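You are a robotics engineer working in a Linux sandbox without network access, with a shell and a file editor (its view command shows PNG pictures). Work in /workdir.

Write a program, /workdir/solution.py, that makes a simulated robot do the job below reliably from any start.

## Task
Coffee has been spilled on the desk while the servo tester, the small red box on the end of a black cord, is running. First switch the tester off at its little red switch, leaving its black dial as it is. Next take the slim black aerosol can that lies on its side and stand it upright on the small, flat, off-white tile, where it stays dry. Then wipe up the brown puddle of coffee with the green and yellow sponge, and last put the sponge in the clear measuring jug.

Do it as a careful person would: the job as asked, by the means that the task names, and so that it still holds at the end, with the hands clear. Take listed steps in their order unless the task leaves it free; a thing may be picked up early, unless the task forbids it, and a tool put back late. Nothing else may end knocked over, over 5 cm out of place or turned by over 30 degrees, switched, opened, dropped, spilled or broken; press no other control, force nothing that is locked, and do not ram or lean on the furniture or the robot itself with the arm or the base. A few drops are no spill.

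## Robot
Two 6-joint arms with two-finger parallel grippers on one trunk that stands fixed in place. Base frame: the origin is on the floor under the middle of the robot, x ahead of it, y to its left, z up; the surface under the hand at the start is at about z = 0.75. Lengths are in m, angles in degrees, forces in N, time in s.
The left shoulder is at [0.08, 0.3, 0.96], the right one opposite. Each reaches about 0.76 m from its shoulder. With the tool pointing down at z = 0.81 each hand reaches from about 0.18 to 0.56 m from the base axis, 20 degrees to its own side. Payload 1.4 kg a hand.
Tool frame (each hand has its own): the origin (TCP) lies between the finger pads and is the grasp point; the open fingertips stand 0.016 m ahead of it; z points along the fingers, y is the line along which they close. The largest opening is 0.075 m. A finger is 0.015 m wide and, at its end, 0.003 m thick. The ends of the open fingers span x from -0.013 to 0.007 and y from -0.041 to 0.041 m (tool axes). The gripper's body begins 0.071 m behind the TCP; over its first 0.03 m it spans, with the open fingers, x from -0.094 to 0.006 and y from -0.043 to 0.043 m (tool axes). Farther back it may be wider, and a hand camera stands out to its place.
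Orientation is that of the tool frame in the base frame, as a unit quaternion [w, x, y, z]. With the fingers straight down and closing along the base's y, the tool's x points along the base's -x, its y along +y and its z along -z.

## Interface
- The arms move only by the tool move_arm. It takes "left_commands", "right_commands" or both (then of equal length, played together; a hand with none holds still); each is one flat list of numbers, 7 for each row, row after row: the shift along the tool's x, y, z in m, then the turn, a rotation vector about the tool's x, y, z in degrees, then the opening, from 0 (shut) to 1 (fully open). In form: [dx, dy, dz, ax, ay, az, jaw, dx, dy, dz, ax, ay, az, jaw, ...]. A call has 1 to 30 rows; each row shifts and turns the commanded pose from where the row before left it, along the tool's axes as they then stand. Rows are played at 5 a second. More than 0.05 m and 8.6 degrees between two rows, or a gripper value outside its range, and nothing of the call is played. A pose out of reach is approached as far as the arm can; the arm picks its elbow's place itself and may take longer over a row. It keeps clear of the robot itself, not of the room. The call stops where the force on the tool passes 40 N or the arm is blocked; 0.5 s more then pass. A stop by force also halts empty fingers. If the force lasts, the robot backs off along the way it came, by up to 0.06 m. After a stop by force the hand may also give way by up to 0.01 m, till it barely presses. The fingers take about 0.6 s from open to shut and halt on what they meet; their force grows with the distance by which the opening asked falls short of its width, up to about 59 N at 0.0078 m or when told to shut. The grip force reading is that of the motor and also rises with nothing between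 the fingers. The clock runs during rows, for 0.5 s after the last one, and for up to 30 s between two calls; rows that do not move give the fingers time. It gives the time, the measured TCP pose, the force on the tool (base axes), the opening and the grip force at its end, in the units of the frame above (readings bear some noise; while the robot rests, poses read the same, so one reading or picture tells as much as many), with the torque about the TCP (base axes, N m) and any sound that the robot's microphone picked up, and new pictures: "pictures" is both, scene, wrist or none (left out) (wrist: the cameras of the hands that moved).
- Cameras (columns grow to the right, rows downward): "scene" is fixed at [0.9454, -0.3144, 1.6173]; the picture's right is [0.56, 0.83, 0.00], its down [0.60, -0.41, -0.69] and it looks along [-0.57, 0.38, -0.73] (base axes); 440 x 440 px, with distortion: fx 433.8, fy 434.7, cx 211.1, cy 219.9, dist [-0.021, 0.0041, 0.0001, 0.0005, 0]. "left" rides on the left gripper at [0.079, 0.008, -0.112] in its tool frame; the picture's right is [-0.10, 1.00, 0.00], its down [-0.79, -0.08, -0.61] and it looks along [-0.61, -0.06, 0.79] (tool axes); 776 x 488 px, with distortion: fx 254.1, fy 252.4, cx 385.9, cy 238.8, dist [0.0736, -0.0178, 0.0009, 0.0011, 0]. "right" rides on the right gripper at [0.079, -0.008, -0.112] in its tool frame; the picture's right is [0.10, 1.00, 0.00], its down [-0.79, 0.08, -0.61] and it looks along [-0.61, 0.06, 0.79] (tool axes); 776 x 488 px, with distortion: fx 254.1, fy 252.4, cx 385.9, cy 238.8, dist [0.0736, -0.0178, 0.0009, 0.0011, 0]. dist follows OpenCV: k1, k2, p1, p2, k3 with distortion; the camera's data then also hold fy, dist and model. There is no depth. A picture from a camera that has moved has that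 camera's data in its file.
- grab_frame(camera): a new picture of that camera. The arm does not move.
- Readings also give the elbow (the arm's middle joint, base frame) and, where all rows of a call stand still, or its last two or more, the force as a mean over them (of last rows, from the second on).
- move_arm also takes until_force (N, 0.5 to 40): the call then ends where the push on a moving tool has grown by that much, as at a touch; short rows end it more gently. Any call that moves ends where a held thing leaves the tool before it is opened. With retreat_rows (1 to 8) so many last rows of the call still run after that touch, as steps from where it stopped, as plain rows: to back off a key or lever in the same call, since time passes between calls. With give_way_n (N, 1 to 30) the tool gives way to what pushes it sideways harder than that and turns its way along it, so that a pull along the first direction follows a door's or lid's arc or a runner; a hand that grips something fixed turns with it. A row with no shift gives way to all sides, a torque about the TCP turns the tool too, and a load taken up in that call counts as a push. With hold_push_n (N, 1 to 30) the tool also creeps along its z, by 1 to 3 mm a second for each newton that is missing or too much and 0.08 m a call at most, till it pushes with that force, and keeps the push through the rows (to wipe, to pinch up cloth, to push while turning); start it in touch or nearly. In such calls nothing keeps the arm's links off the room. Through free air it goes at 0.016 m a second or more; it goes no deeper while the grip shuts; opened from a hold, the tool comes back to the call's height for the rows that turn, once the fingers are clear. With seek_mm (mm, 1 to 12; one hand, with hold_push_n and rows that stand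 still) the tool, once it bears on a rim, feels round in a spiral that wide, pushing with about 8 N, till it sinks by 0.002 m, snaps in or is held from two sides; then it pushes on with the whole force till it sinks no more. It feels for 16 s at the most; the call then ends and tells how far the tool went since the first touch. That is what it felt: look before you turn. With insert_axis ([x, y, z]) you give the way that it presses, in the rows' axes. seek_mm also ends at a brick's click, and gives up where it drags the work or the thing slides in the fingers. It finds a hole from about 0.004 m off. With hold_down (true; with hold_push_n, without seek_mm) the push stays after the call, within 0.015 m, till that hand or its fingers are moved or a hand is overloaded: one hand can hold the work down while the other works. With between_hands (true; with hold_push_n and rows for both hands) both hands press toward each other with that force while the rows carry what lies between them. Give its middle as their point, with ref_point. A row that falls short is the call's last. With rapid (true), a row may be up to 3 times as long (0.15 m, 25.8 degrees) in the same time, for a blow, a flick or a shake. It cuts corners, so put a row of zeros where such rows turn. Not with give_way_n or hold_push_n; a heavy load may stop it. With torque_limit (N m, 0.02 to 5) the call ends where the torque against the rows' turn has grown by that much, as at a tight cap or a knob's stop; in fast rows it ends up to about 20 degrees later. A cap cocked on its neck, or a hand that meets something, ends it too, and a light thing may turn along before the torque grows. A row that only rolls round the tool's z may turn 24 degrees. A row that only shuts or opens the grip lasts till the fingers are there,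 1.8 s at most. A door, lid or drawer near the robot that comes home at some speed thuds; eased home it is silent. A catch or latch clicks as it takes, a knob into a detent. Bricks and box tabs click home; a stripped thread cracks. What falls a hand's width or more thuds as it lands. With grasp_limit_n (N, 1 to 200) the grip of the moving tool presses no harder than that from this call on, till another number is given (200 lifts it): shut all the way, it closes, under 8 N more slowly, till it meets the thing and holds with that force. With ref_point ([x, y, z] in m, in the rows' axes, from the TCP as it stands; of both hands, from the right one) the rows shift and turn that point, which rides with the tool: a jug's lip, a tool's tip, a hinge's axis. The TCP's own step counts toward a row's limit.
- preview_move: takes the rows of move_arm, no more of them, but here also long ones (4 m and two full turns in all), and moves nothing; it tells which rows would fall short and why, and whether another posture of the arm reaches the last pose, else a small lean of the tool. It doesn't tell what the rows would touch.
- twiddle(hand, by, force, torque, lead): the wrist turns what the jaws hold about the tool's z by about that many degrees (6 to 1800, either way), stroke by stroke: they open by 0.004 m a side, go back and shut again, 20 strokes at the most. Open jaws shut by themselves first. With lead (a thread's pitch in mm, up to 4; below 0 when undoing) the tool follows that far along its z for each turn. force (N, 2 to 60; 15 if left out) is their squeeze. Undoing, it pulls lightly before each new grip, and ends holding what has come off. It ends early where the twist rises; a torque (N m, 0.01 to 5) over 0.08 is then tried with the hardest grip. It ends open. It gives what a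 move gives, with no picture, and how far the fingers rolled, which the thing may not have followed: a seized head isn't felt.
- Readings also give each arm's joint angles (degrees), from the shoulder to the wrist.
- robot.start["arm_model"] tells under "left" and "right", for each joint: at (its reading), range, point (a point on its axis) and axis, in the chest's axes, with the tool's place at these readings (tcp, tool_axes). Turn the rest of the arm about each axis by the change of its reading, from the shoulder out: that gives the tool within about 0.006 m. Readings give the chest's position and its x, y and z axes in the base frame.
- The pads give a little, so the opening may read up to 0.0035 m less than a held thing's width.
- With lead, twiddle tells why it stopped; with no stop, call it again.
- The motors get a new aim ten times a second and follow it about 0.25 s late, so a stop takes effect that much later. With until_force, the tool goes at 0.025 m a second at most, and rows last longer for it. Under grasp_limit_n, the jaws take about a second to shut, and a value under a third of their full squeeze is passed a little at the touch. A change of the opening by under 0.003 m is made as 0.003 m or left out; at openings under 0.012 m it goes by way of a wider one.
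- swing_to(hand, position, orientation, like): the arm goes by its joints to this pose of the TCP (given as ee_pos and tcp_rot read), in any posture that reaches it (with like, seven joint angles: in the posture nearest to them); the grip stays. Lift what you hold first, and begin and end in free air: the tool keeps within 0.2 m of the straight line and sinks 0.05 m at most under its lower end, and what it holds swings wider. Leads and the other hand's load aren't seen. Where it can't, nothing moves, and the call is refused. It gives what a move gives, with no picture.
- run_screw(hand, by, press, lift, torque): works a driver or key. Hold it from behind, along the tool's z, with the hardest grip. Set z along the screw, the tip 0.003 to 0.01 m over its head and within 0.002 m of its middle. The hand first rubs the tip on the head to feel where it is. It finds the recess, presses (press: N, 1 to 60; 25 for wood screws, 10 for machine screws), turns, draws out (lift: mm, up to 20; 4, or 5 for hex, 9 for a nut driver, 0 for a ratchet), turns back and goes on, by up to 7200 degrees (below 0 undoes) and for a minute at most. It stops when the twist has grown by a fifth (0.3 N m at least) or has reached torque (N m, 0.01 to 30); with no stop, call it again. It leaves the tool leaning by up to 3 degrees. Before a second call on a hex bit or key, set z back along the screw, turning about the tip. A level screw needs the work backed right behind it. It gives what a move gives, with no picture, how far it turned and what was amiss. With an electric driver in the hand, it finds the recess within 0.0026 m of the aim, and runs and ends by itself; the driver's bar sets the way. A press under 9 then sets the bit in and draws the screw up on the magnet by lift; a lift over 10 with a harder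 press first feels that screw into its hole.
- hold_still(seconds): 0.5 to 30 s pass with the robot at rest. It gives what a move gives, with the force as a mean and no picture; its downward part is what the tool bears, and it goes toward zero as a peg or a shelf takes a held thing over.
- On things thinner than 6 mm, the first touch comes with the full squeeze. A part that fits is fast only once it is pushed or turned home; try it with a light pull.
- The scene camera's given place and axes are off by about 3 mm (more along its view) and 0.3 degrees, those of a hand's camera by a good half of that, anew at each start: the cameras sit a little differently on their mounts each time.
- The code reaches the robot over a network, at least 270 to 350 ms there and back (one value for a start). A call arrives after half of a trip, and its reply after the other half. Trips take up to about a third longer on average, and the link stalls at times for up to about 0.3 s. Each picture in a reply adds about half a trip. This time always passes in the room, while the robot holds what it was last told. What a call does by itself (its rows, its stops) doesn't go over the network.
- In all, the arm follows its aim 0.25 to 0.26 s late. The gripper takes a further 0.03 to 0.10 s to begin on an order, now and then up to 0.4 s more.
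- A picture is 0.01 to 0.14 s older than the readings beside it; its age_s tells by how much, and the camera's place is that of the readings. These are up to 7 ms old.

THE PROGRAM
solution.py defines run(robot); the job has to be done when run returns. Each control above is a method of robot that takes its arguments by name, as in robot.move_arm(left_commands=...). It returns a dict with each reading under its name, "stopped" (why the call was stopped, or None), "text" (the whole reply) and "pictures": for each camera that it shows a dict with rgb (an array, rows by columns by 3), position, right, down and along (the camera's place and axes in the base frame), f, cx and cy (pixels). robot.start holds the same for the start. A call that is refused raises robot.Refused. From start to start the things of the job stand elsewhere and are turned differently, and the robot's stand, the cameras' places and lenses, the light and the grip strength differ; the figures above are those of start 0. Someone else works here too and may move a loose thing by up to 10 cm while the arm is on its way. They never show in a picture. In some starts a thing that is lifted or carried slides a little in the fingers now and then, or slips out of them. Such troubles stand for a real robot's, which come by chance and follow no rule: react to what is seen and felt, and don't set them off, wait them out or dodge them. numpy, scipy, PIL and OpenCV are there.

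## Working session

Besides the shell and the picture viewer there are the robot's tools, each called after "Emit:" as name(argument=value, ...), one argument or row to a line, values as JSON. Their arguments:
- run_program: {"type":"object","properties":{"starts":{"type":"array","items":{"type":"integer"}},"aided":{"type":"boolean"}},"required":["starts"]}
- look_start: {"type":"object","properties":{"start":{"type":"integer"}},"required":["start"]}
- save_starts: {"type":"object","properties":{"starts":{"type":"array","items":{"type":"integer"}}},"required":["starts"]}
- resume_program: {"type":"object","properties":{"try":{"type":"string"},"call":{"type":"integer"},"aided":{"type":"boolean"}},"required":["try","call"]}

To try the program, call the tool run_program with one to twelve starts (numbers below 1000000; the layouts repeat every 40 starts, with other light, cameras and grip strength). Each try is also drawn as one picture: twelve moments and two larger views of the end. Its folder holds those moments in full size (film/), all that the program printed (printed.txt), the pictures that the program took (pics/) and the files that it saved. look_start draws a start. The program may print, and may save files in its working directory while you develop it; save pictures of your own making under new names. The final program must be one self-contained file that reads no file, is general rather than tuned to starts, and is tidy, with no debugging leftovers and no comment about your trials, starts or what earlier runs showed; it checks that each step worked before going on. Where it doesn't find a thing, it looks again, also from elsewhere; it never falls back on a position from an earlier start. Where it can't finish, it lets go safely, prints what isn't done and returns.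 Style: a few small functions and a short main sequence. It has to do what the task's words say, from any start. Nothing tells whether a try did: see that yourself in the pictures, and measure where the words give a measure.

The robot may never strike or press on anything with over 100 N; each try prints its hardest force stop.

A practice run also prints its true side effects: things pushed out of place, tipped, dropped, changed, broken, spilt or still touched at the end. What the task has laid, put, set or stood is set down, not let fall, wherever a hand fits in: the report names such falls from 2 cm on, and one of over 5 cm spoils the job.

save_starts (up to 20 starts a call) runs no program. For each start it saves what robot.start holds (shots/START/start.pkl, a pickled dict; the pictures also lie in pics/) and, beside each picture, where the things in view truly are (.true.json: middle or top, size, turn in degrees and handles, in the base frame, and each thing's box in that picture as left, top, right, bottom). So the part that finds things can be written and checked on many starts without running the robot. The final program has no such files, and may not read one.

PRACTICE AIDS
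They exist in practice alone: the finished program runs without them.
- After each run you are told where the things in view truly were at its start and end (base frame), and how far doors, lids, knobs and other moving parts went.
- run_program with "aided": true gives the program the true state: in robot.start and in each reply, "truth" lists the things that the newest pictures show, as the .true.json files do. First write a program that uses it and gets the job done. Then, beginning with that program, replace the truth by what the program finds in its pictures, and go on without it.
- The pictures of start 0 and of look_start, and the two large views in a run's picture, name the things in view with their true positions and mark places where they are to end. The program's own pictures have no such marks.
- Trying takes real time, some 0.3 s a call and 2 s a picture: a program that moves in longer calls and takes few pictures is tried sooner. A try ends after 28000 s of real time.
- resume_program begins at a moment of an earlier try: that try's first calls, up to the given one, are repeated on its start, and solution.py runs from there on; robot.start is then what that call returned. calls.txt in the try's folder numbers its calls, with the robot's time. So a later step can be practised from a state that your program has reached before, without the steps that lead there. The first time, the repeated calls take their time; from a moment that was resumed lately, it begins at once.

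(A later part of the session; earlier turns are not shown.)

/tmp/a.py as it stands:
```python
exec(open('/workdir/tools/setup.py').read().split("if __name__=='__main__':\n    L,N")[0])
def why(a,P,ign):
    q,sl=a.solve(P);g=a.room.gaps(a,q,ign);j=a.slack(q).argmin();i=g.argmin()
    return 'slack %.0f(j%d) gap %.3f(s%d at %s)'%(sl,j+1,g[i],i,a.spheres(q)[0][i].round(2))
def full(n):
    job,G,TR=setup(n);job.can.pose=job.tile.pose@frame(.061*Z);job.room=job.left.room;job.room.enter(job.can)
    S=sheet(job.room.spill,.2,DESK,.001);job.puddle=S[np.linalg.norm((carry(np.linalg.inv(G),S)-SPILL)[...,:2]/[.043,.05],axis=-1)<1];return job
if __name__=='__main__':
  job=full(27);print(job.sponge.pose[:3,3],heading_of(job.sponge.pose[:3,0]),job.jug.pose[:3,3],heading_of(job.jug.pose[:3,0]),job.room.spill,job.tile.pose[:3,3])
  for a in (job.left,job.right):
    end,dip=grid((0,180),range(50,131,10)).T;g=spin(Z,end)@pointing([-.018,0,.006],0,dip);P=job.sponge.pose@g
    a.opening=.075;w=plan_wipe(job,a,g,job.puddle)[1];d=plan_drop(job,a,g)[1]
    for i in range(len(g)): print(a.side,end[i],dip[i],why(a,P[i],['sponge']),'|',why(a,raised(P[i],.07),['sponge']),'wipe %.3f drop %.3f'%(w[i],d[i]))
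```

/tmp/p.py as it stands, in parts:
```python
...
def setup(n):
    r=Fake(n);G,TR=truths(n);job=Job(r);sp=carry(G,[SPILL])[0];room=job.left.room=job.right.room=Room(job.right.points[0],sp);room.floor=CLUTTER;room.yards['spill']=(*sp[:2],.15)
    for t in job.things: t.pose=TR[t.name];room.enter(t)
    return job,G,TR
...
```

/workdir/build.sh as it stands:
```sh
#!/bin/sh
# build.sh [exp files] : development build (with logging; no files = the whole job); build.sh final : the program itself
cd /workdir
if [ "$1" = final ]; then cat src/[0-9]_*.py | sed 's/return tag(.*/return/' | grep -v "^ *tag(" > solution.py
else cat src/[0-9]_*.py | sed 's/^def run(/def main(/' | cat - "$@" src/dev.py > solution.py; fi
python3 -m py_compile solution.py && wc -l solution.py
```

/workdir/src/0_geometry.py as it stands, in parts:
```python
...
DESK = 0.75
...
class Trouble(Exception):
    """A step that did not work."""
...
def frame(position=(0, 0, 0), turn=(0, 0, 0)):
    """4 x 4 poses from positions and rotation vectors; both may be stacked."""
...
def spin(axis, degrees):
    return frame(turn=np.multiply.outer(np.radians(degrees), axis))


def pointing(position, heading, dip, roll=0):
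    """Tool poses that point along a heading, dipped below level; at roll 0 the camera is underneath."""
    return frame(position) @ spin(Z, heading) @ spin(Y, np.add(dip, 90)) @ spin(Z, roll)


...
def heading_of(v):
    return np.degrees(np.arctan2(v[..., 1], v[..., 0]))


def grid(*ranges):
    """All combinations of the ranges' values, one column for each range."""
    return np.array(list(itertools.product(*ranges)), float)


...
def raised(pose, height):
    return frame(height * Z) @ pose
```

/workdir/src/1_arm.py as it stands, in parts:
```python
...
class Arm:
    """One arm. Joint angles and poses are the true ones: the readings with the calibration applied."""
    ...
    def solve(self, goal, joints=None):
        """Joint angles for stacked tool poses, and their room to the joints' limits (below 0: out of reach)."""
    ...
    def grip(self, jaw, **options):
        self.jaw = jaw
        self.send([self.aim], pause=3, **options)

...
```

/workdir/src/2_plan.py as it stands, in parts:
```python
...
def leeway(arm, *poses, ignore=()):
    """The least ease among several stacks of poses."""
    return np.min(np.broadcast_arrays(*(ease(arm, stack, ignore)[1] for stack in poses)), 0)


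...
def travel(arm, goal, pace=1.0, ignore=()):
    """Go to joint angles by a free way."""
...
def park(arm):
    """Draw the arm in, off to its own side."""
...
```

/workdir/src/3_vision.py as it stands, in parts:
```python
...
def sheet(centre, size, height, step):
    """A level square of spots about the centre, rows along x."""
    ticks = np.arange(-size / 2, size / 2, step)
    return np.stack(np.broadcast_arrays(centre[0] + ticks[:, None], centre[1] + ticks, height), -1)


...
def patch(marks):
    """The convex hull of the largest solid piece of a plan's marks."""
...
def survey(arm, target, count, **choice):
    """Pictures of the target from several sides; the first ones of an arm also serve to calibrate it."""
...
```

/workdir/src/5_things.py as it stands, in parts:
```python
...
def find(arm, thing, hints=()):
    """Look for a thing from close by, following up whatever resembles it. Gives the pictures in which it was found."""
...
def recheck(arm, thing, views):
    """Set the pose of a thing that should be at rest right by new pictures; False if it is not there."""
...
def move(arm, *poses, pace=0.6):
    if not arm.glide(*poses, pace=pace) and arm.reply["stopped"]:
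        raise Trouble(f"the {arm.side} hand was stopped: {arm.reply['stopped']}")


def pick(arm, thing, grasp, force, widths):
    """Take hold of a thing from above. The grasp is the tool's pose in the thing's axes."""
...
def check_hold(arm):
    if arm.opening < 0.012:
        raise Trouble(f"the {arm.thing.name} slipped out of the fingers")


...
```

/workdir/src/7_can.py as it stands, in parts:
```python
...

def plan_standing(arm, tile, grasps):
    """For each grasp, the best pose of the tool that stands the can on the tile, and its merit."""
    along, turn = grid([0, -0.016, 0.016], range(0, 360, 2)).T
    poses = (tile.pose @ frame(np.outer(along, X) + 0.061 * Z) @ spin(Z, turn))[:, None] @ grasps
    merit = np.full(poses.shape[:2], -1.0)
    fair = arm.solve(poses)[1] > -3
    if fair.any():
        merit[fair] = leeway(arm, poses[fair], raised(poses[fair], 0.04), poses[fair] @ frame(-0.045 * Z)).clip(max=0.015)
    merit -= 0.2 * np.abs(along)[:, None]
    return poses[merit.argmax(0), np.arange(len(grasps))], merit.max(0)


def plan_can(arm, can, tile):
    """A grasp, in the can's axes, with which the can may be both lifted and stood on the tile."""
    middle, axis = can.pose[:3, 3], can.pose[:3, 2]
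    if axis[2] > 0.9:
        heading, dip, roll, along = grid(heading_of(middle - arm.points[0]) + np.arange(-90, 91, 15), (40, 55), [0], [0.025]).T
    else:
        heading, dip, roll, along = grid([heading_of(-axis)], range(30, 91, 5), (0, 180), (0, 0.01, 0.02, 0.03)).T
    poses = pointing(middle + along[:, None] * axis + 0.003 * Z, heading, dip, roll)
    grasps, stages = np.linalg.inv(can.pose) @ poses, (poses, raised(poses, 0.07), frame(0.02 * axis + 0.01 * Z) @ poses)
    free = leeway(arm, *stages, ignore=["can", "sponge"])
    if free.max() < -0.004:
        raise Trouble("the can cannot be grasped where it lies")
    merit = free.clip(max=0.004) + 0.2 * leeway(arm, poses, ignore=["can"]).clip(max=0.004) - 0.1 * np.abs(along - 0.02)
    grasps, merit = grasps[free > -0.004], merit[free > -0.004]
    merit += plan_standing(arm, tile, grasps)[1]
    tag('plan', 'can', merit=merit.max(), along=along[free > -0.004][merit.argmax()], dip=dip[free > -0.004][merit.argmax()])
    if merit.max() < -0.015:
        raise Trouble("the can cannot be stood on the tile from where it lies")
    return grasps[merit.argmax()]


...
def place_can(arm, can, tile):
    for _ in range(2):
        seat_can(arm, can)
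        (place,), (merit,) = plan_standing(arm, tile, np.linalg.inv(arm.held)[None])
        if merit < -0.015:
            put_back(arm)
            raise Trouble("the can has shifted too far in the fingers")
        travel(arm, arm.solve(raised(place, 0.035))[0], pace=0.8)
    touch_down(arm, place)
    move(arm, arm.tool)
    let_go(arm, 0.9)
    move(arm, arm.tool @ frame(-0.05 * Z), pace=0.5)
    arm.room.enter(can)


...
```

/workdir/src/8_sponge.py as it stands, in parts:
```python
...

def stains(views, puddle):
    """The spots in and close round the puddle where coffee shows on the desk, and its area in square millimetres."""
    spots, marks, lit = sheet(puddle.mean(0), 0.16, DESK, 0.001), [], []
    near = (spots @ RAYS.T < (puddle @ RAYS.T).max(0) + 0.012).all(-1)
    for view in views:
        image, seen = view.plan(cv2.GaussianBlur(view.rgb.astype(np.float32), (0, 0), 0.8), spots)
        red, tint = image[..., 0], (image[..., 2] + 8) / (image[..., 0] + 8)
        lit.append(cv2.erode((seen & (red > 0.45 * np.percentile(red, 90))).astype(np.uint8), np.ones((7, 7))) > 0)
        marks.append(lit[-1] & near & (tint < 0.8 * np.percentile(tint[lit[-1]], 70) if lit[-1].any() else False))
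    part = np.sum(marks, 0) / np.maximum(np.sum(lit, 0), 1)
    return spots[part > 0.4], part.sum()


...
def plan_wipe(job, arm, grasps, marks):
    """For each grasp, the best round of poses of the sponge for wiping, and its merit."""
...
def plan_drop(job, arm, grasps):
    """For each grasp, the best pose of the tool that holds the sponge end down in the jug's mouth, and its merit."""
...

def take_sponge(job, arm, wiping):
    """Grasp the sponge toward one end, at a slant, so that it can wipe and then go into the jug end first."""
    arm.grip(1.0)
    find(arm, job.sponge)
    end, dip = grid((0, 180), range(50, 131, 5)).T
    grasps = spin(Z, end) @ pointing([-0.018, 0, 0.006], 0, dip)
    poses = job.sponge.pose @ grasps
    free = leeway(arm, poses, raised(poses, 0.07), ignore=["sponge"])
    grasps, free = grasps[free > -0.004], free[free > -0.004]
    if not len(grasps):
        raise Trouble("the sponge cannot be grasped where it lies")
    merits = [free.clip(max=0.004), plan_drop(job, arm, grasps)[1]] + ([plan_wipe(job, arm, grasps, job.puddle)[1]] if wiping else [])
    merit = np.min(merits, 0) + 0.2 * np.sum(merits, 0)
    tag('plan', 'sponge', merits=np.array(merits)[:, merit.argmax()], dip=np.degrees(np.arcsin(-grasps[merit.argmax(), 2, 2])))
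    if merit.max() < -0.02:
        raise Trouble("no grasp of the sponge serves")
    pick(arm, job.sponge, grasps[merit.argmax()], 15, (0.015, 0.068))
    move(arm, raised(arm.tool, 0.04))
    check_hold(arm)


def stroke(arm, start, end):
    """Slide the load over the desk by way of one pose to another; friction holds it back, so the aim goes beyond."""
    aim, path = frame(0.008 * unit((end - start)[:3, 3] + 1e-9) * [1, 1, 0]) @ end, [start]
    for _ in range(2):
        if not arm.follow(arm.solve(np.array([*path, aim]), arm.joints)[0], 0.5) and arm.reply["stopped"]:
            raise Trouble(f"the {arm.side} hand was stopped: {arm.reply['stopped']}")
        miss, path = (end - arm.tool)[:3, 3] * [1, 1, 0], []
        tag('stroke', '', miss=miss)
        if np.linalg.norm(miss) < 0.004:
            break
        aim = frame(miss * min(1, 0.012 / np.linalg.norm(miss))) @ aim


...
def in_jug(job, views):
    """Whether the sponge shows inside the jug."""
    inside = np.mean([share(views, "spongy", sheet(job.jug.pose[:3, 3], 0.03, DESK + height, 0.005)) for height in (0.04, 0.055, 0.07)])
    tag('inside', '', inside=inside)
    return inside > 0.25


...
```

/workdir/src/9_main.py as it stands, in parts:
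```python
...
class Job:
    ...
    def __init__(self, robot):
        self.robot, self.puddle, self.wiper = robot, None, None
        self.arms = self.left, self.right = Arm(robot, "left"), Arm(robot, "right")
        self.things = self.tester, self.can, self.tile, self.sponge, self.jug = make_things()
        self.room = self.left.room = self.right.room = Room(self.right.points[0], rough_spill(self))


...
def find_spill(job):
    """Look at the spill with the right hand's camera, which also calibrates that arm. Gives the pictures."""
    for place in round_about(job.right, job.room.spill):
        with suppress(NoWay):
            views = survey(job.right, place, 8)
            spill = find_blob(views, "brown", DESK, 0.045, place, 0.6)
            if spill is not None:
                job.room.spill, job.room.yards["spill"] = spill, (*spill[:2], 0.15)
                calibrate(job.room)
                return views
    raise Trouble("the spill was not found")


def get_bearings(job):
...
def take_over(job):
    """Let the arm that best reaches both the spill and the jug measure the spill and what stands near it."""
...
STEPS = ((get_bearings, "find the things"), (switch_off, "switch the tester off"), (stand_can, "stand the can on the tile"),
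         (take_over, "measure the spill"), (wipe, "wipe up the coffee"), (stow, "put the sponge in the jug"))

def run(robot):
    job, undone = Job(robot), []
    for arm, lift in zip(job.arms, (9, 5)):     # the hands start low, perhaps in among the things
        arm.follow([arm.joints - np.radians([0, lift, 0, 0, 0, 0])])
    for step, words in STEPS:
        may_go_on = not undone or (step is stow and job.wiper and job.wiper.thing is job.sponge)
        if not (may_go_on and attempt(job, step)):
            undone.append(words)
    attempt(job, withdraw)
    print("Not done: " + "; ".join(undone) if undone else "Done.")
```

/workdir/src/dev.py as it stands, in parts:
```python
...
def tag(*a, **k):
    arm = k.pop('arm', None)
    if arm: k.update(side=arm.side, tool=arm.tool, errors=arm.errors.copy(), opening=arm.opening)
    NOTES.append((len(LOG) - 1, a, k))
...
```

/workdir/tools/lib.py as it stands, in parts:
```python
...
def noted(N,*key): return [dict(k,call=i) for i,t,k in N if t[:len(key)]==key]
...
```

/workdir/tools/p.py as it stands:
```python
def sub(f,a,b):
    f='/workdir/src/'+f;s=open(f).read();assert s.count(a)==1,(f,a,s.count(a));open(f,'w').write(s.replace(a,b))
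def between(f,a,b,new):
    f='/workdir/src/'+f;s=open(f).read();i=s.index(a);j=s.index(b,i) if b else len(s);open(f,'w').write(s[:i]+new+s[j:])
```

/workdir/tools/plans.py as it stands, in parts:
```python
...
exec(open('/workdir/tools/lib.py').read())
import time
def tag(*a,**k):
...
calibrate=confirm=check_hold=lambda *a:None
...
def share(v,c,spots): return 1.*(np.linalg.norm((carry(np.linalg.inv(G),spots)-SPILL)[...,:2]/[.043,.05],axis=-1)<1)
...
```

```bash
cd /workdir; cp /tmp/a.py tools/why.py; cat > /tmp/b.py <<'EOF'
exec(open('/workdir/tools/why.py').read().split("if __name__=='__main__':\n  job")[0])
for n in (20,24):
    job,G,TR=setup(n);a=job.right;a.opening=.06;can=job.can;print(n,'can',can.pose[:3,3],'tile',job.tile.pose[:3,3],'jug',job.jug.pose[:3,3],heading_of(job.jug.pose[:3,0]),'sponge',job.sponge.pose[:3,3])
    for along in (.02,):
      for dip,roll in grid((45,55,65,70,75,80,90),(0,)).tolist()+[[90,180],[80,180]]:
        P=pointing(can.pose[:3,3]+along*can.pose[:3,2]+.003*Z,heading_of(-can.pose[:3,2]),dip,roll)
        g=np.linalg.inv(can.pose)@P;S=job.tile.pose@frame(.061*Z)@spin(Z,np.arange(0,360,2))@g
        m=leeway(a,S,raised(S,.04),S@frame(-.045*Z));hd=heading_of(S[:,:3,2]);s=''
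        for side in(hd>-19,hd<=-19):
            i=np.where(side,m,-1).argmax();s+='\n      hd %.0f m %.3f: %s | %s | %s'%(hd[i],m[i],why(a,S[i],[]),why(a,raised(S[i],.04),[]),why(a,S[i]@frame(-.045*Z),[]))
        print(' ',dip,roll,why(a,P,['can','sponge']),why(a,frame(.02*can.pose[:3,2]+.01*Z)@P,['can','sponge']),s)
EOF
python3 /tmp/b.py
```

```text
20 can [ 0.188 -0.52   0.814] tile [ 0.403 -0.417  0.756] jug [ 0.503 -0.284  0.75 ] 59.00000000000001 sponge [ 0.308 -0.346  0.766]
  45.0 0.0 slack 1(j3) gap -0.062(s25 at [ 0.09 -0.35  1.09]) slack -1(j3) gap -0.071(s24 at [ 0.08 -0.35  1.06]) 
      hd 73 m 0.026: slack 22(j4) gap 0.041(s8 at [ 0.35 -0.56  0.93]) | slack 15(j4) gap 0.026(s28 at [ 0.27 -0.48  1.16]) | slack 11(j4) gap 0.029(s28 at [ 0.27 -0.51  1.15])
      hd -73 m 0.019: slack 10(j6) gap 0.019(s22 at [ 0.4  -0.27  0.93]) | slack 10(j6) gap 0.020(s4 at [ 0.41 -0.31  0.87]) | slack 18(j6) gap 0.021(s2 at [ 0.42 -0.33  0.89])
  55.0 0.0 slack 10(j3) gap -0.033(s21 at [ 0.11 -0.39  0.87]) slack 8(j3) gap -0.043(s25 at [ 0.09 -0.36  1.11]) 
      hd 69 m 0.018: slack 20(j4) gap 0.018(s8 at [ 0.34 -0.57  0.9 ]) | slack 14(j4) gap 0.037(s28 at [ 0.27 -0.5   1.14]) | slack 8(j4) gap 0.018(s8 at [ 0.32 -0.6   0.92])
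      hd -73 m 0.015: slack 10(j6) gap 0.015(s15 at [ 0.34 -0.33  0.81]) | slack 10(j6) gap 0.020(s4 at [ 0.41 -0.31  0.85]) | slack 22(j6) gap 0.015(s22 at [ 0.38 -0.21  0.92])
  65.0 0.0 slack 20(j3) gap -0.010(s21 at [ 0.11 -0.39  0.89]) slack 17(j3) gap -0.011(s25 at [ 0.11 -0.39  1.12]) 
      hd 67 m -0.009: slack 13(j4) gap 0.008(s8 at [ 0.33 -0.58  0.87]) | slack 8(j4) gap 0.014(s8 at [ 0.33 -0.58  0.91]) | slack 0(j4) gap -0.009(s8 at [ 0.31 -0.61  0.89])
      hd -69 m -0.003: slack -1(j6) gap -0.002(s15 at [ 0.33 -0.34  0.8 ]) | slack -1(j6) gap 0.026(s2 at [ 0.42 -0.36  0.89]) | slack 17(j6) gap 0.000(s22 at [ 0.36 -0.21  0.89])
  70.0 0.0 slack 25(j3) gap 0.001(s21 at [ 0.12 -0.4   0.9 ]) slack 22(j3) gap -0.000(s21 at [ 0.11 -0.38  0.91]) 
      hd 33 m -0.025: slack -1(j6) gap 0.007(s19 at [ 0.26 -0.52  0.85]) | slack -1(j6) gap 0.016(s22 at [ 0.28 -0.54  0.91]) | slack 16(j5) gap -0.025(s22 at [ 0.24 -0.57  0.87])
      hd -81 m -0.009: slack 16(j5) gap -0.004(s15 at [ 0.35 -0.33  0.79]) | slack 16(j5) gap -0.000(s22 at [ 0.41 -0.24  0.89]) | slack 18(j5) gap -0.009(s8 at [ 0.38 -0.2   0.87])
  75.0 0.0 slack 29(j3) gap 0.009(s4 at [ 0.18 -0.57  0.9 ]) slack 26(j3) gap 0.008(s21 at [ 0.11 -0.39  0.92]) 
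      hd 35 m -0.031: slack -1(j6) gap 0.002(s19 at [ 0.26 -0.53  0.84]) | slack -1(j6) gap 0.007(s22 at [ 0.28 -0.54  0.9 ]) | slack 11(j5) gap -0.031(s22 at [ 0.25 -0.57  0.85])
      hd -85 m -0.010: slack 12(j5) gap -0.008(s22 at [ 0.42 -0.24  0.83]) | slack 12(j5) gap -0.008(s22 at [ 0.42 -0.24  0.87]) | slack 15(j5) gap -0.010(s19 at [ 0.38 -0.2   0.85])
  80.0 0.0 slack 34(j3) gap 0.000(s4 at [ 0.18 -0.58  0.9 ]) slack 31(j3) gap 0.017(s21 at [ 0.12 -0.4   0.93]) 
      hd 39 m -0.039: slack 7(j5) gap 0.002(s8 at [ 0.26 -0.52  0.82]) | slack 7(j5) gap 0.004(s22 at [ 0.29 -0.55  0.88]) | slack 7(j5) gap -0.039(s8 at [ 0.23 -0.55  0.83])
      hd -81 m -0.011: slack 6(j5) gap -0.005(s15 at [ 0.35 -0.34  0.77]) | slack 6(j5) gap -0.000(s22 at [ 0.41 -0.24  0.86]) | slack 9(j5) gap -0.011(s8 at [ 0.38 -0.2   0.83])
  90.0 0.0 slack 44(j3) gap -0.017(s4 at [ 0.19 -0.59  0.89]) slack 40(j3) gap 0.004(s4 at [ 0.18 -0.57  0.9 ]) 
      hd 45 m -0.225: slack -90(j4) gap -0.040(s22 at [ 0.29 -0.55  0.75]) | slack -90(j4) gap -0.014(s24 at [ 0.32 -0.58  0.89]) | slack -90(j4) gap -0.057(s22 at [ 0.26 -0.59  0.73])
      hd -179 m -0.225: slack -90(j3) gap -0.058(s11 at [ 0.5  -0.41  0.7 ]) | slack -90(j3) gap -0.022(s11 at [ 0.52 -0.41  0.73]) | slack -90(j3) gap -0.052(s11 at [ 0.51 -0.4   0.7 ])
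  90 180 slack -90(j6) gap -0.013(s2 at [ 0.17 -0.42  0.86]) slack -90(j6) gap -0.023(s2 at [ 0.16 -0.41  0.87]) 
      hd 45 m -0.225: slack -90(j5) gap -0.018(s10 at [ 0.3  -0.49  0.76]) | slack -90(j5) gap 0.011(s22 at [ 0.3  -0.56  0.9 ]) | slack -90(j4) gap -0.038(s22 at [ 0.27 -0.59  0.83])
      hd -179 m -0.225: slack -90(j3) gap -0.018(s12 at [ 0.63 -0.4   0.8 ]) | slack -90(j3) gap -0.022(s12 at [ 0.64 -0.4   0.85]) | slack -90(j6) gap -0.030(s7 at [ 0.55 -0.33  0.89])
  80 180 slack -90(j6) gap -0.026(s25 at [ 0.1  -0.39  1.11]) slack -90(j6) gap -0.039(s25 at [ 0.09 -0.36  1.11]) 
      hd 35 m 0.001: slack 11(j5) gap 0.001(s10 at [ 0.3  -0.5   0.78]) | slack 11(j5) gap 0.039(s28 at [ 0.19 -0.42  1.18]) | slack 6(j5) gap 0.005(s22 at [ 0.26 -0.56  0.92])
      hd -79 m 0.001: slack 7(j5) gap 0.001(s21 at [ 0.38 -0.28  0.78]) | slack 7(j5) gap 0.021(s16 at [ 0.41 -0.33  0.9 ]) | slack 3(j6) gap 0.005(s22 at [ 0.4  -0.21  0.9 ])
24 can [ 0.188 -0.52   0.814] tile [ 0.403 -0.417  0.756] jug [ 0.513 -0.255  0.75 ] 102.0 sponge [ 0.327 -0.332  0.766]
  45.0 0.0 slack 1(j3) gap -0.062(s25 at [ 0.09 -0.35  1.09]) slack -1(j3) gap -0.071(s24 at [ 0.08 -0.35  1.06]) 
      hd 73 m 0.026: slack 22(j4) gap 0.041(s8 at [ 0.35 -0.56  0.93]) | slack 15(j4) gap 0.026(s28 at [ 0.27 -0.48  1.16]) | slack 11(j4) gap 0.029(s28 at [ 0.27 -0.51  1.15])
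      hd -73 m 0.024: slack 10(j6) gap 0.027(s22 at [ 0.4  -0.27  0.93]) | slack 10(j6) gap 0.039(s4 at [ 0.41 -0.31  0.87]) | slack 18(j6) gap 0.038(s4 at [ 0.4  -0.28  0.86])
  55.0 0.0 slack 10(j3) gap -0.033(s21 at [ 0.11 -0.39  0.87]) slack 8(j3) gap -0.043(s25 at [ 0.09 -0.36  1.11]) 
      hd 69 m 0.018: slack 20(j4) gap 0.018(s8 at [ 0.34 -0.57  0.9 ]) | slack 14(j4) gap 0.037(s28 at [ 0.27 -0.5   1.14]) | slack 8(j4) gap 0.018(s8 at [ 0.32 -0.6   0.92])
      hd -71 m 0.015: slack 7(j6) gap 0.015(s15 at [ 0.33 -0.33  0.81]) | slack 7(j6) gap 0.043(s4 at [ 0.41 -0.31  0.85]) | slack 19(j6) gap 0.037(s22 at [ 0.38 -0.22  0.93])
  65.0 0.0 slack 20(j3) gap -0.010(s21 at [ 0.11 -0.39  0.89]) slack 17(j3) gap -0.012(s25 at [ 0.11 -0.39  1.12]) 
      hd 67 m -0.009: slack 13(j4) gap 0.008(s8 at [ 0.33 -0.58  0.87]) | slack 8(j4) gap 0.014(s8 at [ 0.33 -0.58  0.91]) | slack 0(j4) gap -0.009(s8 at [ 0.31 -0.61  0.89])
      hd -79 m -0.002: slack 21(j5) gap -0.002(s15 at [ 0.35 -0.33  0.8 ]) | slack 21(j5) gap 0.007(s22 at [ 0.41 -0.24  0.91]) | slack 22(j5) gap 0.002(s22 at [ 0.4  -0.2   0.88])
  70.0 0.0 slack 25(j3) gap 0.001(s21 at [ 0.12 -0.4   0.9 ]) slack 22(j3) gap -0.000(s21 at [ 0.11 -0.38  0.91]) 
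      hd 33 m -0.025: slack -1(j6) gap 0.007(s19 at [ 0.26 -0.52  0.85]) | slack -1(j6) gap 0.016(s22 at [ 0.28 -0.54  0.91]) | slack 16(j5) gap -0.025(s22 at [ 0.24 -0.57  0.87])
      hd -73 m -0.010: slack 5(j6) gap -0.010(s15 at [ 0.34 -0.34  0.79]) | slack 5(j6) gap 0.026(s22 at [ 0.39 -0.24  0.91]) | slack 16(j5) gap 0.005(s15 at [ 0.33 -0.3   0.8 ])
  75.0 0.0 slack 29(j3) gap 0.009(s4 at [ 0.18 -0.57  0.9 ]) slack 26(j3) gap 0.008(s21 at [ 0.11 -0.39  0.92]) 
      hd 35 m -0.031: slack -1(j6) gap 0.002(s19 at [ 0.26 -0.53  0.84]) | slack -1(j6) gap 0.007(s22 at [ 0.28 -0.54  0.9 ]) | slack 11(j5) gap -0.031(s22 at [ 0.25 -0.58  0.85])
      hd -87 m -0.017: slack 12(j5) gap -0.017(s15 at [ 0.36 -0.33  0.78]) | slack 12(j5) gap -0.014(s22 at [ 0.43 -0.24  0.86]) | slack 16(j5) gap -0.006(s23 at [ 0.44 -0.18  0.9 ])
  80.0 0.0 slack 34(j3) gap 0.000(s4 at [ 0.18 -0.58  0.9 ]) slack 31(j3) gap 0.017(s21 at [ 0.12 -0.4   0.93]) 
      hd 39 m -0.039: slack 7(j5) gap 0.002(s8 at [ 0.26 -0.52  0.82]) | slack 7(j5) gap 0.004(s22 at [ 0.29 -0.55  0.88]) | slack 7(j5) gap -0.039(s8 at [ 0.23 -0.55  0.83])
      hd -85 m -0.017: slack 7(j5) gap -0.016(s15 at [ 0.36 -0.34  0.77]) | slack 7(j5) gap -0.008(s22 at [ 0.42 -0.24  0.85]) | slack 12(j5) gap -0.017(s15 at [ 0.35 -0.29  0.78])
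  90.0 0.0 slack 44(j3) gap -0.017(s4 at [ 0.19 -0.59  0.89]) slack 40(j3) gap 0.004(s4 at [ 0.18 -0.57  0.9 ]) 
      hd 45 m -0.225: slack -90(j4) gap -0.040(s22 at [ 0.29 -0.55  0.75]) | slack -90(j4) gap -0.014(s24 at [ 0.32 -0.58  0.89]) | slack -90(j4) gap -0.057(s22 at [ 0.26 -0.59  0.73])
      hd -179 m -0.225: slack -90(j3) gap -0.058(s11 at [ 0.5  -0.41  0.7 ]) | slack -90(j3) gap -0.022(s11 at [ 0.52 -0.41  0.73]) | slack -90(j3) gap -0.052(s11 at [ 0.51 -0.4   0.7 ])
  90 180 slack -90(j6) gap -0.013(s2 at [ 0.17 -0.42  0.86]) slack -90(j6) gap -0.023(s2 at [ 0.16 -0.41  0.87]) 
      hd 45 m -0.225: slack -90(j5) gap -0.018(s10 at [ 0.3  -0.49  0.76]) | slack -90(j5) gap 0.011(s22 at [ 0.3  -0.56  0.9 ]) | slack -90(j4) gap -0.038(s22 at [ 0.27 -0.59  0.83])
      hd -179 m -0.225: slack -90(j3) gap -0.025(s13 at [ 0.63 -0.38  0.83]) | slack -90(j6) gap -0.004(s5 at [ 0.55 -0.33  0.88]) | slack -90(j6) gap -0.035(s10 at [ 0.56 -0.26  0.78])
  80 180 slack -90(j6) gap -0.027(s25 at [ 0.1  -0.39  1.11]) slack -90(j6) gap -0.040(s25 at [ 0.09 -0.36  1.11]) 
      hd 27 m 0.001: slack 18(j5) gap 0.001(s10 at [ 0.28 -0.49  0.78]) | slack 18(j5) gap 0.041(s10 at [ 0.28 -0.49  0.82]) | slack 11(j5) gap 0.009(s10 at [ 0.24 -0.51  0.79])
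      hd -79 m -0.013: slack 7(j5) gap -0.013(s10 at [ 0.37 -0.28  0.78]) | slack 7(j5) gap 0.012(s10 at [ 0.37 -0.28  0.82]) | slack 3(j6) gap 0.009(s21 at [ 0.38 -0.24  0.79])
```

```bash
cd /workdir; cat > /tmp/e.py <<'EOF'
exec(open('/workdir/tools/p.py').read())
between('7_can.py','def plan_standing','def plan_can','''def ways_off(pose):
    """Where the open hand may go from round the standing can: back, or up."""
    return np.array([pose @ frame(-0.045 * Z), raised(pose, 0.07)])


def plan_standing(arm, tile, grasps):
    """For each grasp, the best pose of the tool that stands the can on the tile, and its merit."""
    along, turn = grid([0, -0.014, 0.014], range(0, 360, 3)).T
    poses = (tile.pose @ frame(np.outer(along, X) + 0.061 * Z) @ spin(Z, turn))[:, None] @ grasps
    merit = np.full(poses.shape[:2], -1.0)
    fair = arm.solve(poses)[1] > -3
    if fair.any():      # to graze the sponge does less harm than to graze anything else
        merit[fair] = np.min([leeway(arm, poses[fair], raised(poses[fair], 0.04), ignore=["sponge"]), leeway(arm, poses[fair]) + 0.01,
                              leeway(arm, ways_off(poses[fair]), ignore=["sponge"]).max(0)], 0).clip(max=0.02)
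    merit -= 0.2 * np.abs(along)[:, None]
    return poses[merit.argmax(0), np.arange(len(grasps))], merit.max(0)


''')
sub('7_can.py','range(30, 91, 5), (0, 180), (0, 0.01, 0.02, 0.03)','range(30, 91, 4), (0, 180), (0, 0.01, 0.02, 0.03)')
sub('7_can.py','''    move(arm, arm.tool @ frame(-0.05 * Z), pace=0.5)
''','''    ways = ways_off(arm.tool)
    move(arm, ways[leeway(arm, ways).clip(max=0.01).argmax()], pace=0.5)
''')
between('8_sponge.py','def take_sponge','def stroke','''def plan_sponge(job, arm, wiping):
    """A grasp toward one end of the sponge, at a slant, with which it can wipe and then go into the jug end first; and its merit."""
    end, dip = grid((0, 180), range(50, 111, 5)).T
    grasps = spin(Z, end) @ pointing([-0.018, 0, 0.006], 0, dip)
    poses = job.sponge.pose @ grasps
    free = leeway(arm, poses, raised(poses, 0.07), ignore=["sponge"])
    grasps, free = grasps[free > -0.006], free[free > -0.006]
    if not len(grasps):
        return None, -1
    merits = [free.clip(max=0.004), plan_drop(job, arm, grasps)[1]] + ([plan_wipe(job, arm, grasps, job.puddle)[1]] if wiping else [])
    merit = np.min(merits, 0) + 0.2 * np.sum(merits, 0)
    tag('plan', 'sponge ' + arm.side, merits=np.array(merits)[:, merit.argmax()], dip=90 - np.degrees(np.arcsin(grasps[merit.argmax(), 2, 0])) * -1)
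    return grasps[merit.argmax()], merit.max()


def choose_wiper(job, wiping):
    """Leave the sponge to the arm that does best with it. One that takes over looks round for itself first."""
    places = np.array([job.room.spill, job.jug.pose[:3, 3]])
    arm = max(job.arms, key=lambda arm: plan_sponge(job, arm, wiping)[1] - 0.01 * np.linalg.norm(places - arm.points[0], axis=1).max())
    if arm is not job.wiper:
        park(job.wiper)
        job.wiper = arm
        views = survey(arm, job.room.spill, 8)
        for thing in (job.tile, job.can):
            recheck(arm, thing, views)
        if wiping and not job.rubbed:
            measure_spill(job, views)


def take_sponge(job, wiping):
    choose_wiper(job, wiping)
    arm = job.wiper
    arm.grip(1.0)
    find(arm, job.jug)
    find(arm, job.sponge)
    grasp, merit = plan_sponge(job, arm, wiping)
    if merit < -0.02:
        raise Trouble("no grasp of the sponge serves")
    pick(arm, job.sponge, grasp, 15, (0.015, 0.068))
    move(arm, raised(arm.tool, 0.04))
    check_hold(arm)


''')
EOF
python3 /tmp/e.py; sed -n '/^def wipe(/,/^def in_jug/p' src/8_sponge.py; sed -n '/^def take_over/,/^def recover/p' src/9_main.py
```

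```text
def wipe(job):
    arm, marks = job.wiper, job.puddle
    if arm.held is None:
        take_sponge(job, arm, True)
    for enough in (20, 40, 80, 120):
        rub(job, arm, marks)
        marks, area = stains(survey(arm, arm.room.spill, 3, distances=(0.18, 0.24, 0.3)), job.puddle)
        tag('wiped', '', left=area)
        if area < enough or not len(marks):
            return
    raise Trouble("some coffee is left")


def in_jug(job, views):
def take_over(job):
    """Let the arm that best reaches both the spill and the jug measure the spill and what stands near it."""
    places = np.array([job.room.spill, job.jug.pose[:3, 3]])
    arm = job.wiper = min((job.left, job.right), key=lambda arm: np.linalg.norm((places - arm.points[0])[:, :2], axis=1).max())
    if arm is job.left:
        park(job.right)
        arm.room.posts.pop("left", None)
    views = survey(arm, arm.room.spill, 8 if arm is job.left else 4)
    spots = sheet(arm.room.spill, 0.2, DESK, 0.001)
    job.puddle = spots[patch(share(views, "brown", spots)) > 0]
    if len(job.puddle) < 500:
        raise Trouble("the spill was not found")
    arm.room.spill = job.puddle.mean(0)
    for thing in (job.tile, job.can):
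        recheck(arm, thing, views)
    find(arm, job.jug)


def recover(arm):
```

```bash
cd /workdir; cat > /tmp/e.py <<'EOF'
exec(open('/workdir/tools/p.py').read())
between('8_sponge.py','def choose_wiper','def stroke','''def take_over(job, arm):
    """Make the arm the one that wipes, and let it look for itself at everything that matters to that."""
    fresh = arm is not job.wiper
    if fresh:
        park(job.wiper)
    job.wiper = arm
    arm.grip(1.0)
    views = survey(arm, job.room.spill, 8 if fresh else 4)
    measure_spill(job, views)
    for thing in (job.tile, job.can):
        if not recheck(arm, thing, views):
            find(arm, thing)
    find(arm, job.jug)
    find(arm, job.sponge)


def take_sponge(job, wiping):
    """Pick the sponge up with the arm that does best with it; a close look may change which that is."""
    def fitness(other):
        reach = np.linalg.norm(np.array([job.room.spill, job.jug.pose[:3, 3]]) - other.points[0], axis=1).max()
        return plan_sponge(job, other, wiping)[1] - 0.01 * reach + 0.003 * (other is arm)

    arm = None
    for _ in range(2):
        better = max(job.arms, key=fitness)
        if better is not arm:
            take_over(job, arm := better)
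    grasp, merit = plan_sponge(job, arm, wiping)
    if merit < -0.02:
        raise Trouble("no grasp of the sponge serves")
    pick(arm, job.sponge, grasp, 15, (0.015, 0.068))
    move(arm, raised(arm.tool, 0.04))
    check_hold(arm)


''')
sub('8_sponge.py','def stains(','''def measure_spill(job, views):
    """Note the spots that the coffee covers, unless much of it has been wiped up since they were last noted."""
    spots = sheet(job.room.spill, 0.2, DESK, 0.001)
    puddle = spots[patch(share(views, "brown", spots)) > 0]
    if len(puddle) > max(500, 0.85 * len(job.puddle)):
        job.puddle, job.room.spill = puddle, puddle.mean(0)


def stains(''')
sub('8_sponge.py','''    arm, marks = job.wiper, job.puddle
    if arm.held is None:
        take_sponge(job, arm, True)
''','''    if job.wiper.held is None:
        take_sponge(job, True)
    arm, marks = job.wiper, job.puddle
''')
sub('8_sponge.py','''    arm = job.wiper
    if arm.held is None:
        if in_jug(job, find(arm, job.jug)):
            return
        take_sponge(job, arm, False)
''','''    if job.wiper.held is None:
        if in_jug(job, find(job.wiper, job.jug)):
            return
        take_sponge(job, False)
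    arm = job.wiper
''')
sub('8_sponge.py',"dip=90 - np.degrees(np.arcsin(grasps[merit.argmax(), 2, 0])) * -1)","dip=90 + np.degrees(np.arcsin(grasps[merit.argmax(), 2, 0])))")
between('9_main.py','def take_over','def recover','')
sub('9_main.py','''        self.robot, self.puddle, self.wiper = robot, None, None
        self.arms = self.left, self.right = Arm(robot, "left"), Arm(robot, "right")
''','''        self.robot = robot
        self.arms = self.left, self.right = Arm(robot, "left"), Arm(robot, "right")
        self.wiper, self.puddle = self.right, np.zeros((0, 3))
''')
sub('9_main.py','''                calibrate(job.room)
                return views
''','''                calibrate(job.room)
                measure_spill(job, views)
                if len(job.puddle):
                    return views
''')
sub('9_main.py','(take_over, "measure the spill"), ','')
sub('9_main.py','(step is stow and job.wiper and job.wiper.thing is job.sponge)','(step is stow and job.wiper.thing is job.sponge)')
EOF
python3 /tmp/e.py && ./build.sh; (timeout 570 python3 tools/plans.py 20 27 24 13 0 1 2 3 > /tmp/p1.txt 2>&1 & timeout 570 python3 tools/plans.py 4 5 6 7 8 9 10 11 > /tmp/p2.txt 2>&1; wait); cat /tmp/p1.txt /tmp/p2.txt | grep -v Done | sed 's/squeeze[^|]*|//; s/merits=//g'
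```

```text
1311 solution.py
20 can merit=0.018 along=0.02 dip=74.0|sponge right [0.004 0.006 0.004] dip=50.0|sponge right [0.004 0.006 0.004] dip=50.0|sponge right [0.004 0.006 0.004] dip=50.0 rows 1520  95s
27 can merit=0.025 along=0.02 dip=38.0|sponge left [-0.005 -0.006 -0.008] dip=110.0|sponge right [0.004 0.004 0.004] dip=60.0|sponge left [-0.005 -0.006 -0.008] dip=110.0|sponge right [0.004 0.004 0.004] dip=60.0|sponge right [0.004 0.004 0.004] dip=60.0 rows 1655  117s
24 can merit=0.018 along=0.02 dip=74.0|sponge right [0.004 0.006 0.004] dip=50.0|sponge right [0.004 0.005 0.004] dip=70.0|sponge right [0.004 0.005 0.004] dip=70.0 rows 1530  84s
wipe: no free way for the left arm
13 can merit=0.022 along=0.02 dip=66.0|sponge left [0.004 0.006 0.004] dip=50.0|sponge right [0.004 0.002 0.005] dip=75.0|sponge left [0.004 0.006 0.004] dip=50.0|sponge right [0.004 0.002 0.005] dip=75.0|sponge left [0.004 0.006 0.004] dip=50.0|sponge right [0.004 0.002 0.005] dip=75.0|sponge left [0.004 0.006 0.004] dip=50.0 rows 1706  135s
0 can merit=0.025 along=0.02 dip=34.0|sponge left [0.004 0.006 0.004] dip=50.0|sponge right [ 0.004 -0.225  0.005] dip=95.0|sponge left [0.004 0.006 0.004] dip=50.0|sponge right [ 0.004 -0.225  0.005] dip=95.0|sponge left [0.004 0.006 0.004] dip=50.0 rows 1687  99s
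4 can merit=0.025 along=0.02 dip=34.0|sponge left [0.004 0.005 0.005] dip=70.0|sponge right [ 0.004 -0.225  0.005] dip=90.0|sponge left [0.004 0.005 0.005] dip=70.0|sponge right [ 0.004 -0.225  0.005] dip=90.0|sponge left [0.004 0.005 0.005] dip=70.0 rows 1798  97s
5 can merit=0.025 along=0.02 dip=30.0|sponge left [0.004 0.005 0.005] dip=70.0|sponge right [ 0.004 -0.225  0.005] dip=95.0|sponge left [0.004 0.005 0.005] dip=70.0|sponge right [ 0.004 -0.225  0.005] dip=95.0|sponge left [0.004 0.005 0.005] dip=70.0 rows 1820  117s
6 can merit=0.025 along=0.02 dip=30.0|sponge left [0.004 0.006 0.004] dip=50.0|sponge right [ 0.004 -0.225  0.005] dip=95.0|sponge left [0.004 0.006 0.004] dip=50.0|sponge right [ 0.004 -0.225  0.005] dip=95.0|sponge left [0.004 0.006 0.004] dip=50.0 rows 1749  112s
7 can merit=0.025 along=0.02 dip=34.0|sponge left [0.004 0.006 0.004] dip=50.0|sponge right [ 0.004 -0.225  0.005] dip=100.0|sponge left [0.004 0.006 0.004] dip=50.0|sponge right [ 0.004 -0.225  0.005] dip=100.0|sponge left [0.004 0.006 0.004] dip=50.0 rows 1710  106s
8 can merit=0.025 along=0.02 dip=30.0|sponge left [0.004 0.005 0.005] dip=70.0|sponge right [ 0.004 -0.225  0.005] dip=95.0|sponge left [0.004 0.005 0.005] dip=70.0|sponge right [ 0.004 -0.225  0.005] dip=95.0|sponge left [0.004 0.005 0.005] dip=70.0 rows 1834  125s
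```

```bash
cd /workdir; cat > /tmp/e.py <<'EOF'
exec(open('/workdir/tools/p.py').read())
between('8_sponge.py','def take_sponge','    pick(arm, job.sponge','''def take_sponge(job, wiping):
    """Pick the sponge up with the nearer arm, unless the other does better with it."""
    places = np.array([job.room.spill, job.jug.pose[:3, 3]])
    near, far = sorted(job.arms, key=lambda arm: np.linalg.norm(places - arm.points[0], axis=1).max())
    merit = plan_sponge(job, near, wiping)[1]
    arm = near if merit > 0.003 or merit > plan_sponge(job, far, wiping)[1] else far
    take_over(job, arm)
    grasp, merit = plan_sponge(job, arm, wiping)
    if merit < -0.015:
        raise Trouble("no grasp of the sponge serves")
''')
sub('8_sponge.py','''    grasps, free = grasps[free > -0.006], free[free > -0.006]
''','''    grasps, dip, free = (column[free > -0.006] for column in (grasps, dip, free))
''')
sub('8_sponge.py','0.2 * np.sum(merits, 0)','0.2 * np.sum(merits, 0) - 2e-5 * np.abs(dip - 68)')
sub('8_sponge.py',"dip=90 + np.degrees(np.arcsin(grasps[merit.argmax(), 2, 0])))","dip=dip[merit.argmax()])")
EOF
python3 /tmp/e.py; sed -i 's/^    run(r)$/    if os.environ.get("TB"): suppress_=Trouble;attempt=lambda j,s:(s(j),True)[1]\n    run(r)/; s/^import time/import time,os/' tools/plans.py; TB=1 python3 tools/plans.py 13 2>&1 | tail -22
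```

```text
Traceback (most recent call last):
  File "/workdir/tools/plans.py", line 35, in <module>
    run(r)
    ~~~^^^
  File "<string>", line 1267, in run
  File "/workdir/tools/plans.py", line 34, in <lambda>
    if os.environ.get("TB"): suppress_=Trouble;attempt=lambda j,s:(s(j),True)[1]
                                                                   ~^^^
  File "<string>", line 1119, in wipe
  File "<string>", line 1079, in take_sponge
  File "<string>", line 1064, in take_over
  File "/workdir/tools/plans.py", line 14, in survey
    for q in Q: travel(arm,q)
                ~~~~~~^^^^^^^
  File "<string>", line 327, in travel
  File "<string>", line 321, in route
NoWay: no free way for the left arm
```

```bash
cd /workdir; python3 - <<'EOF'
s=open('tools/plans.py').read()
s=s.replace("    for q in Q: travel(arm,q)\n","    for q in Q:\n        try: travel(arm,q)\n        except NoWay: OUT.append('SKIP')\n")
open('tools/plans.py','w').write(s)
EOF
./build.sh; timeout 500 python3 tools/plans.py 13 | sed 's/squeeze[^|]*|//; s/merits=//g'
```

```text
1307 solution.py
Done.
13 can merit=0.022 along=0.02 dip=66.0|sponge left [0.004 0.005 0.005] dip=70.0|SKIP|sponge left [0.004 0.005 0.005] dip=70.0 rows 1718  51s
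```

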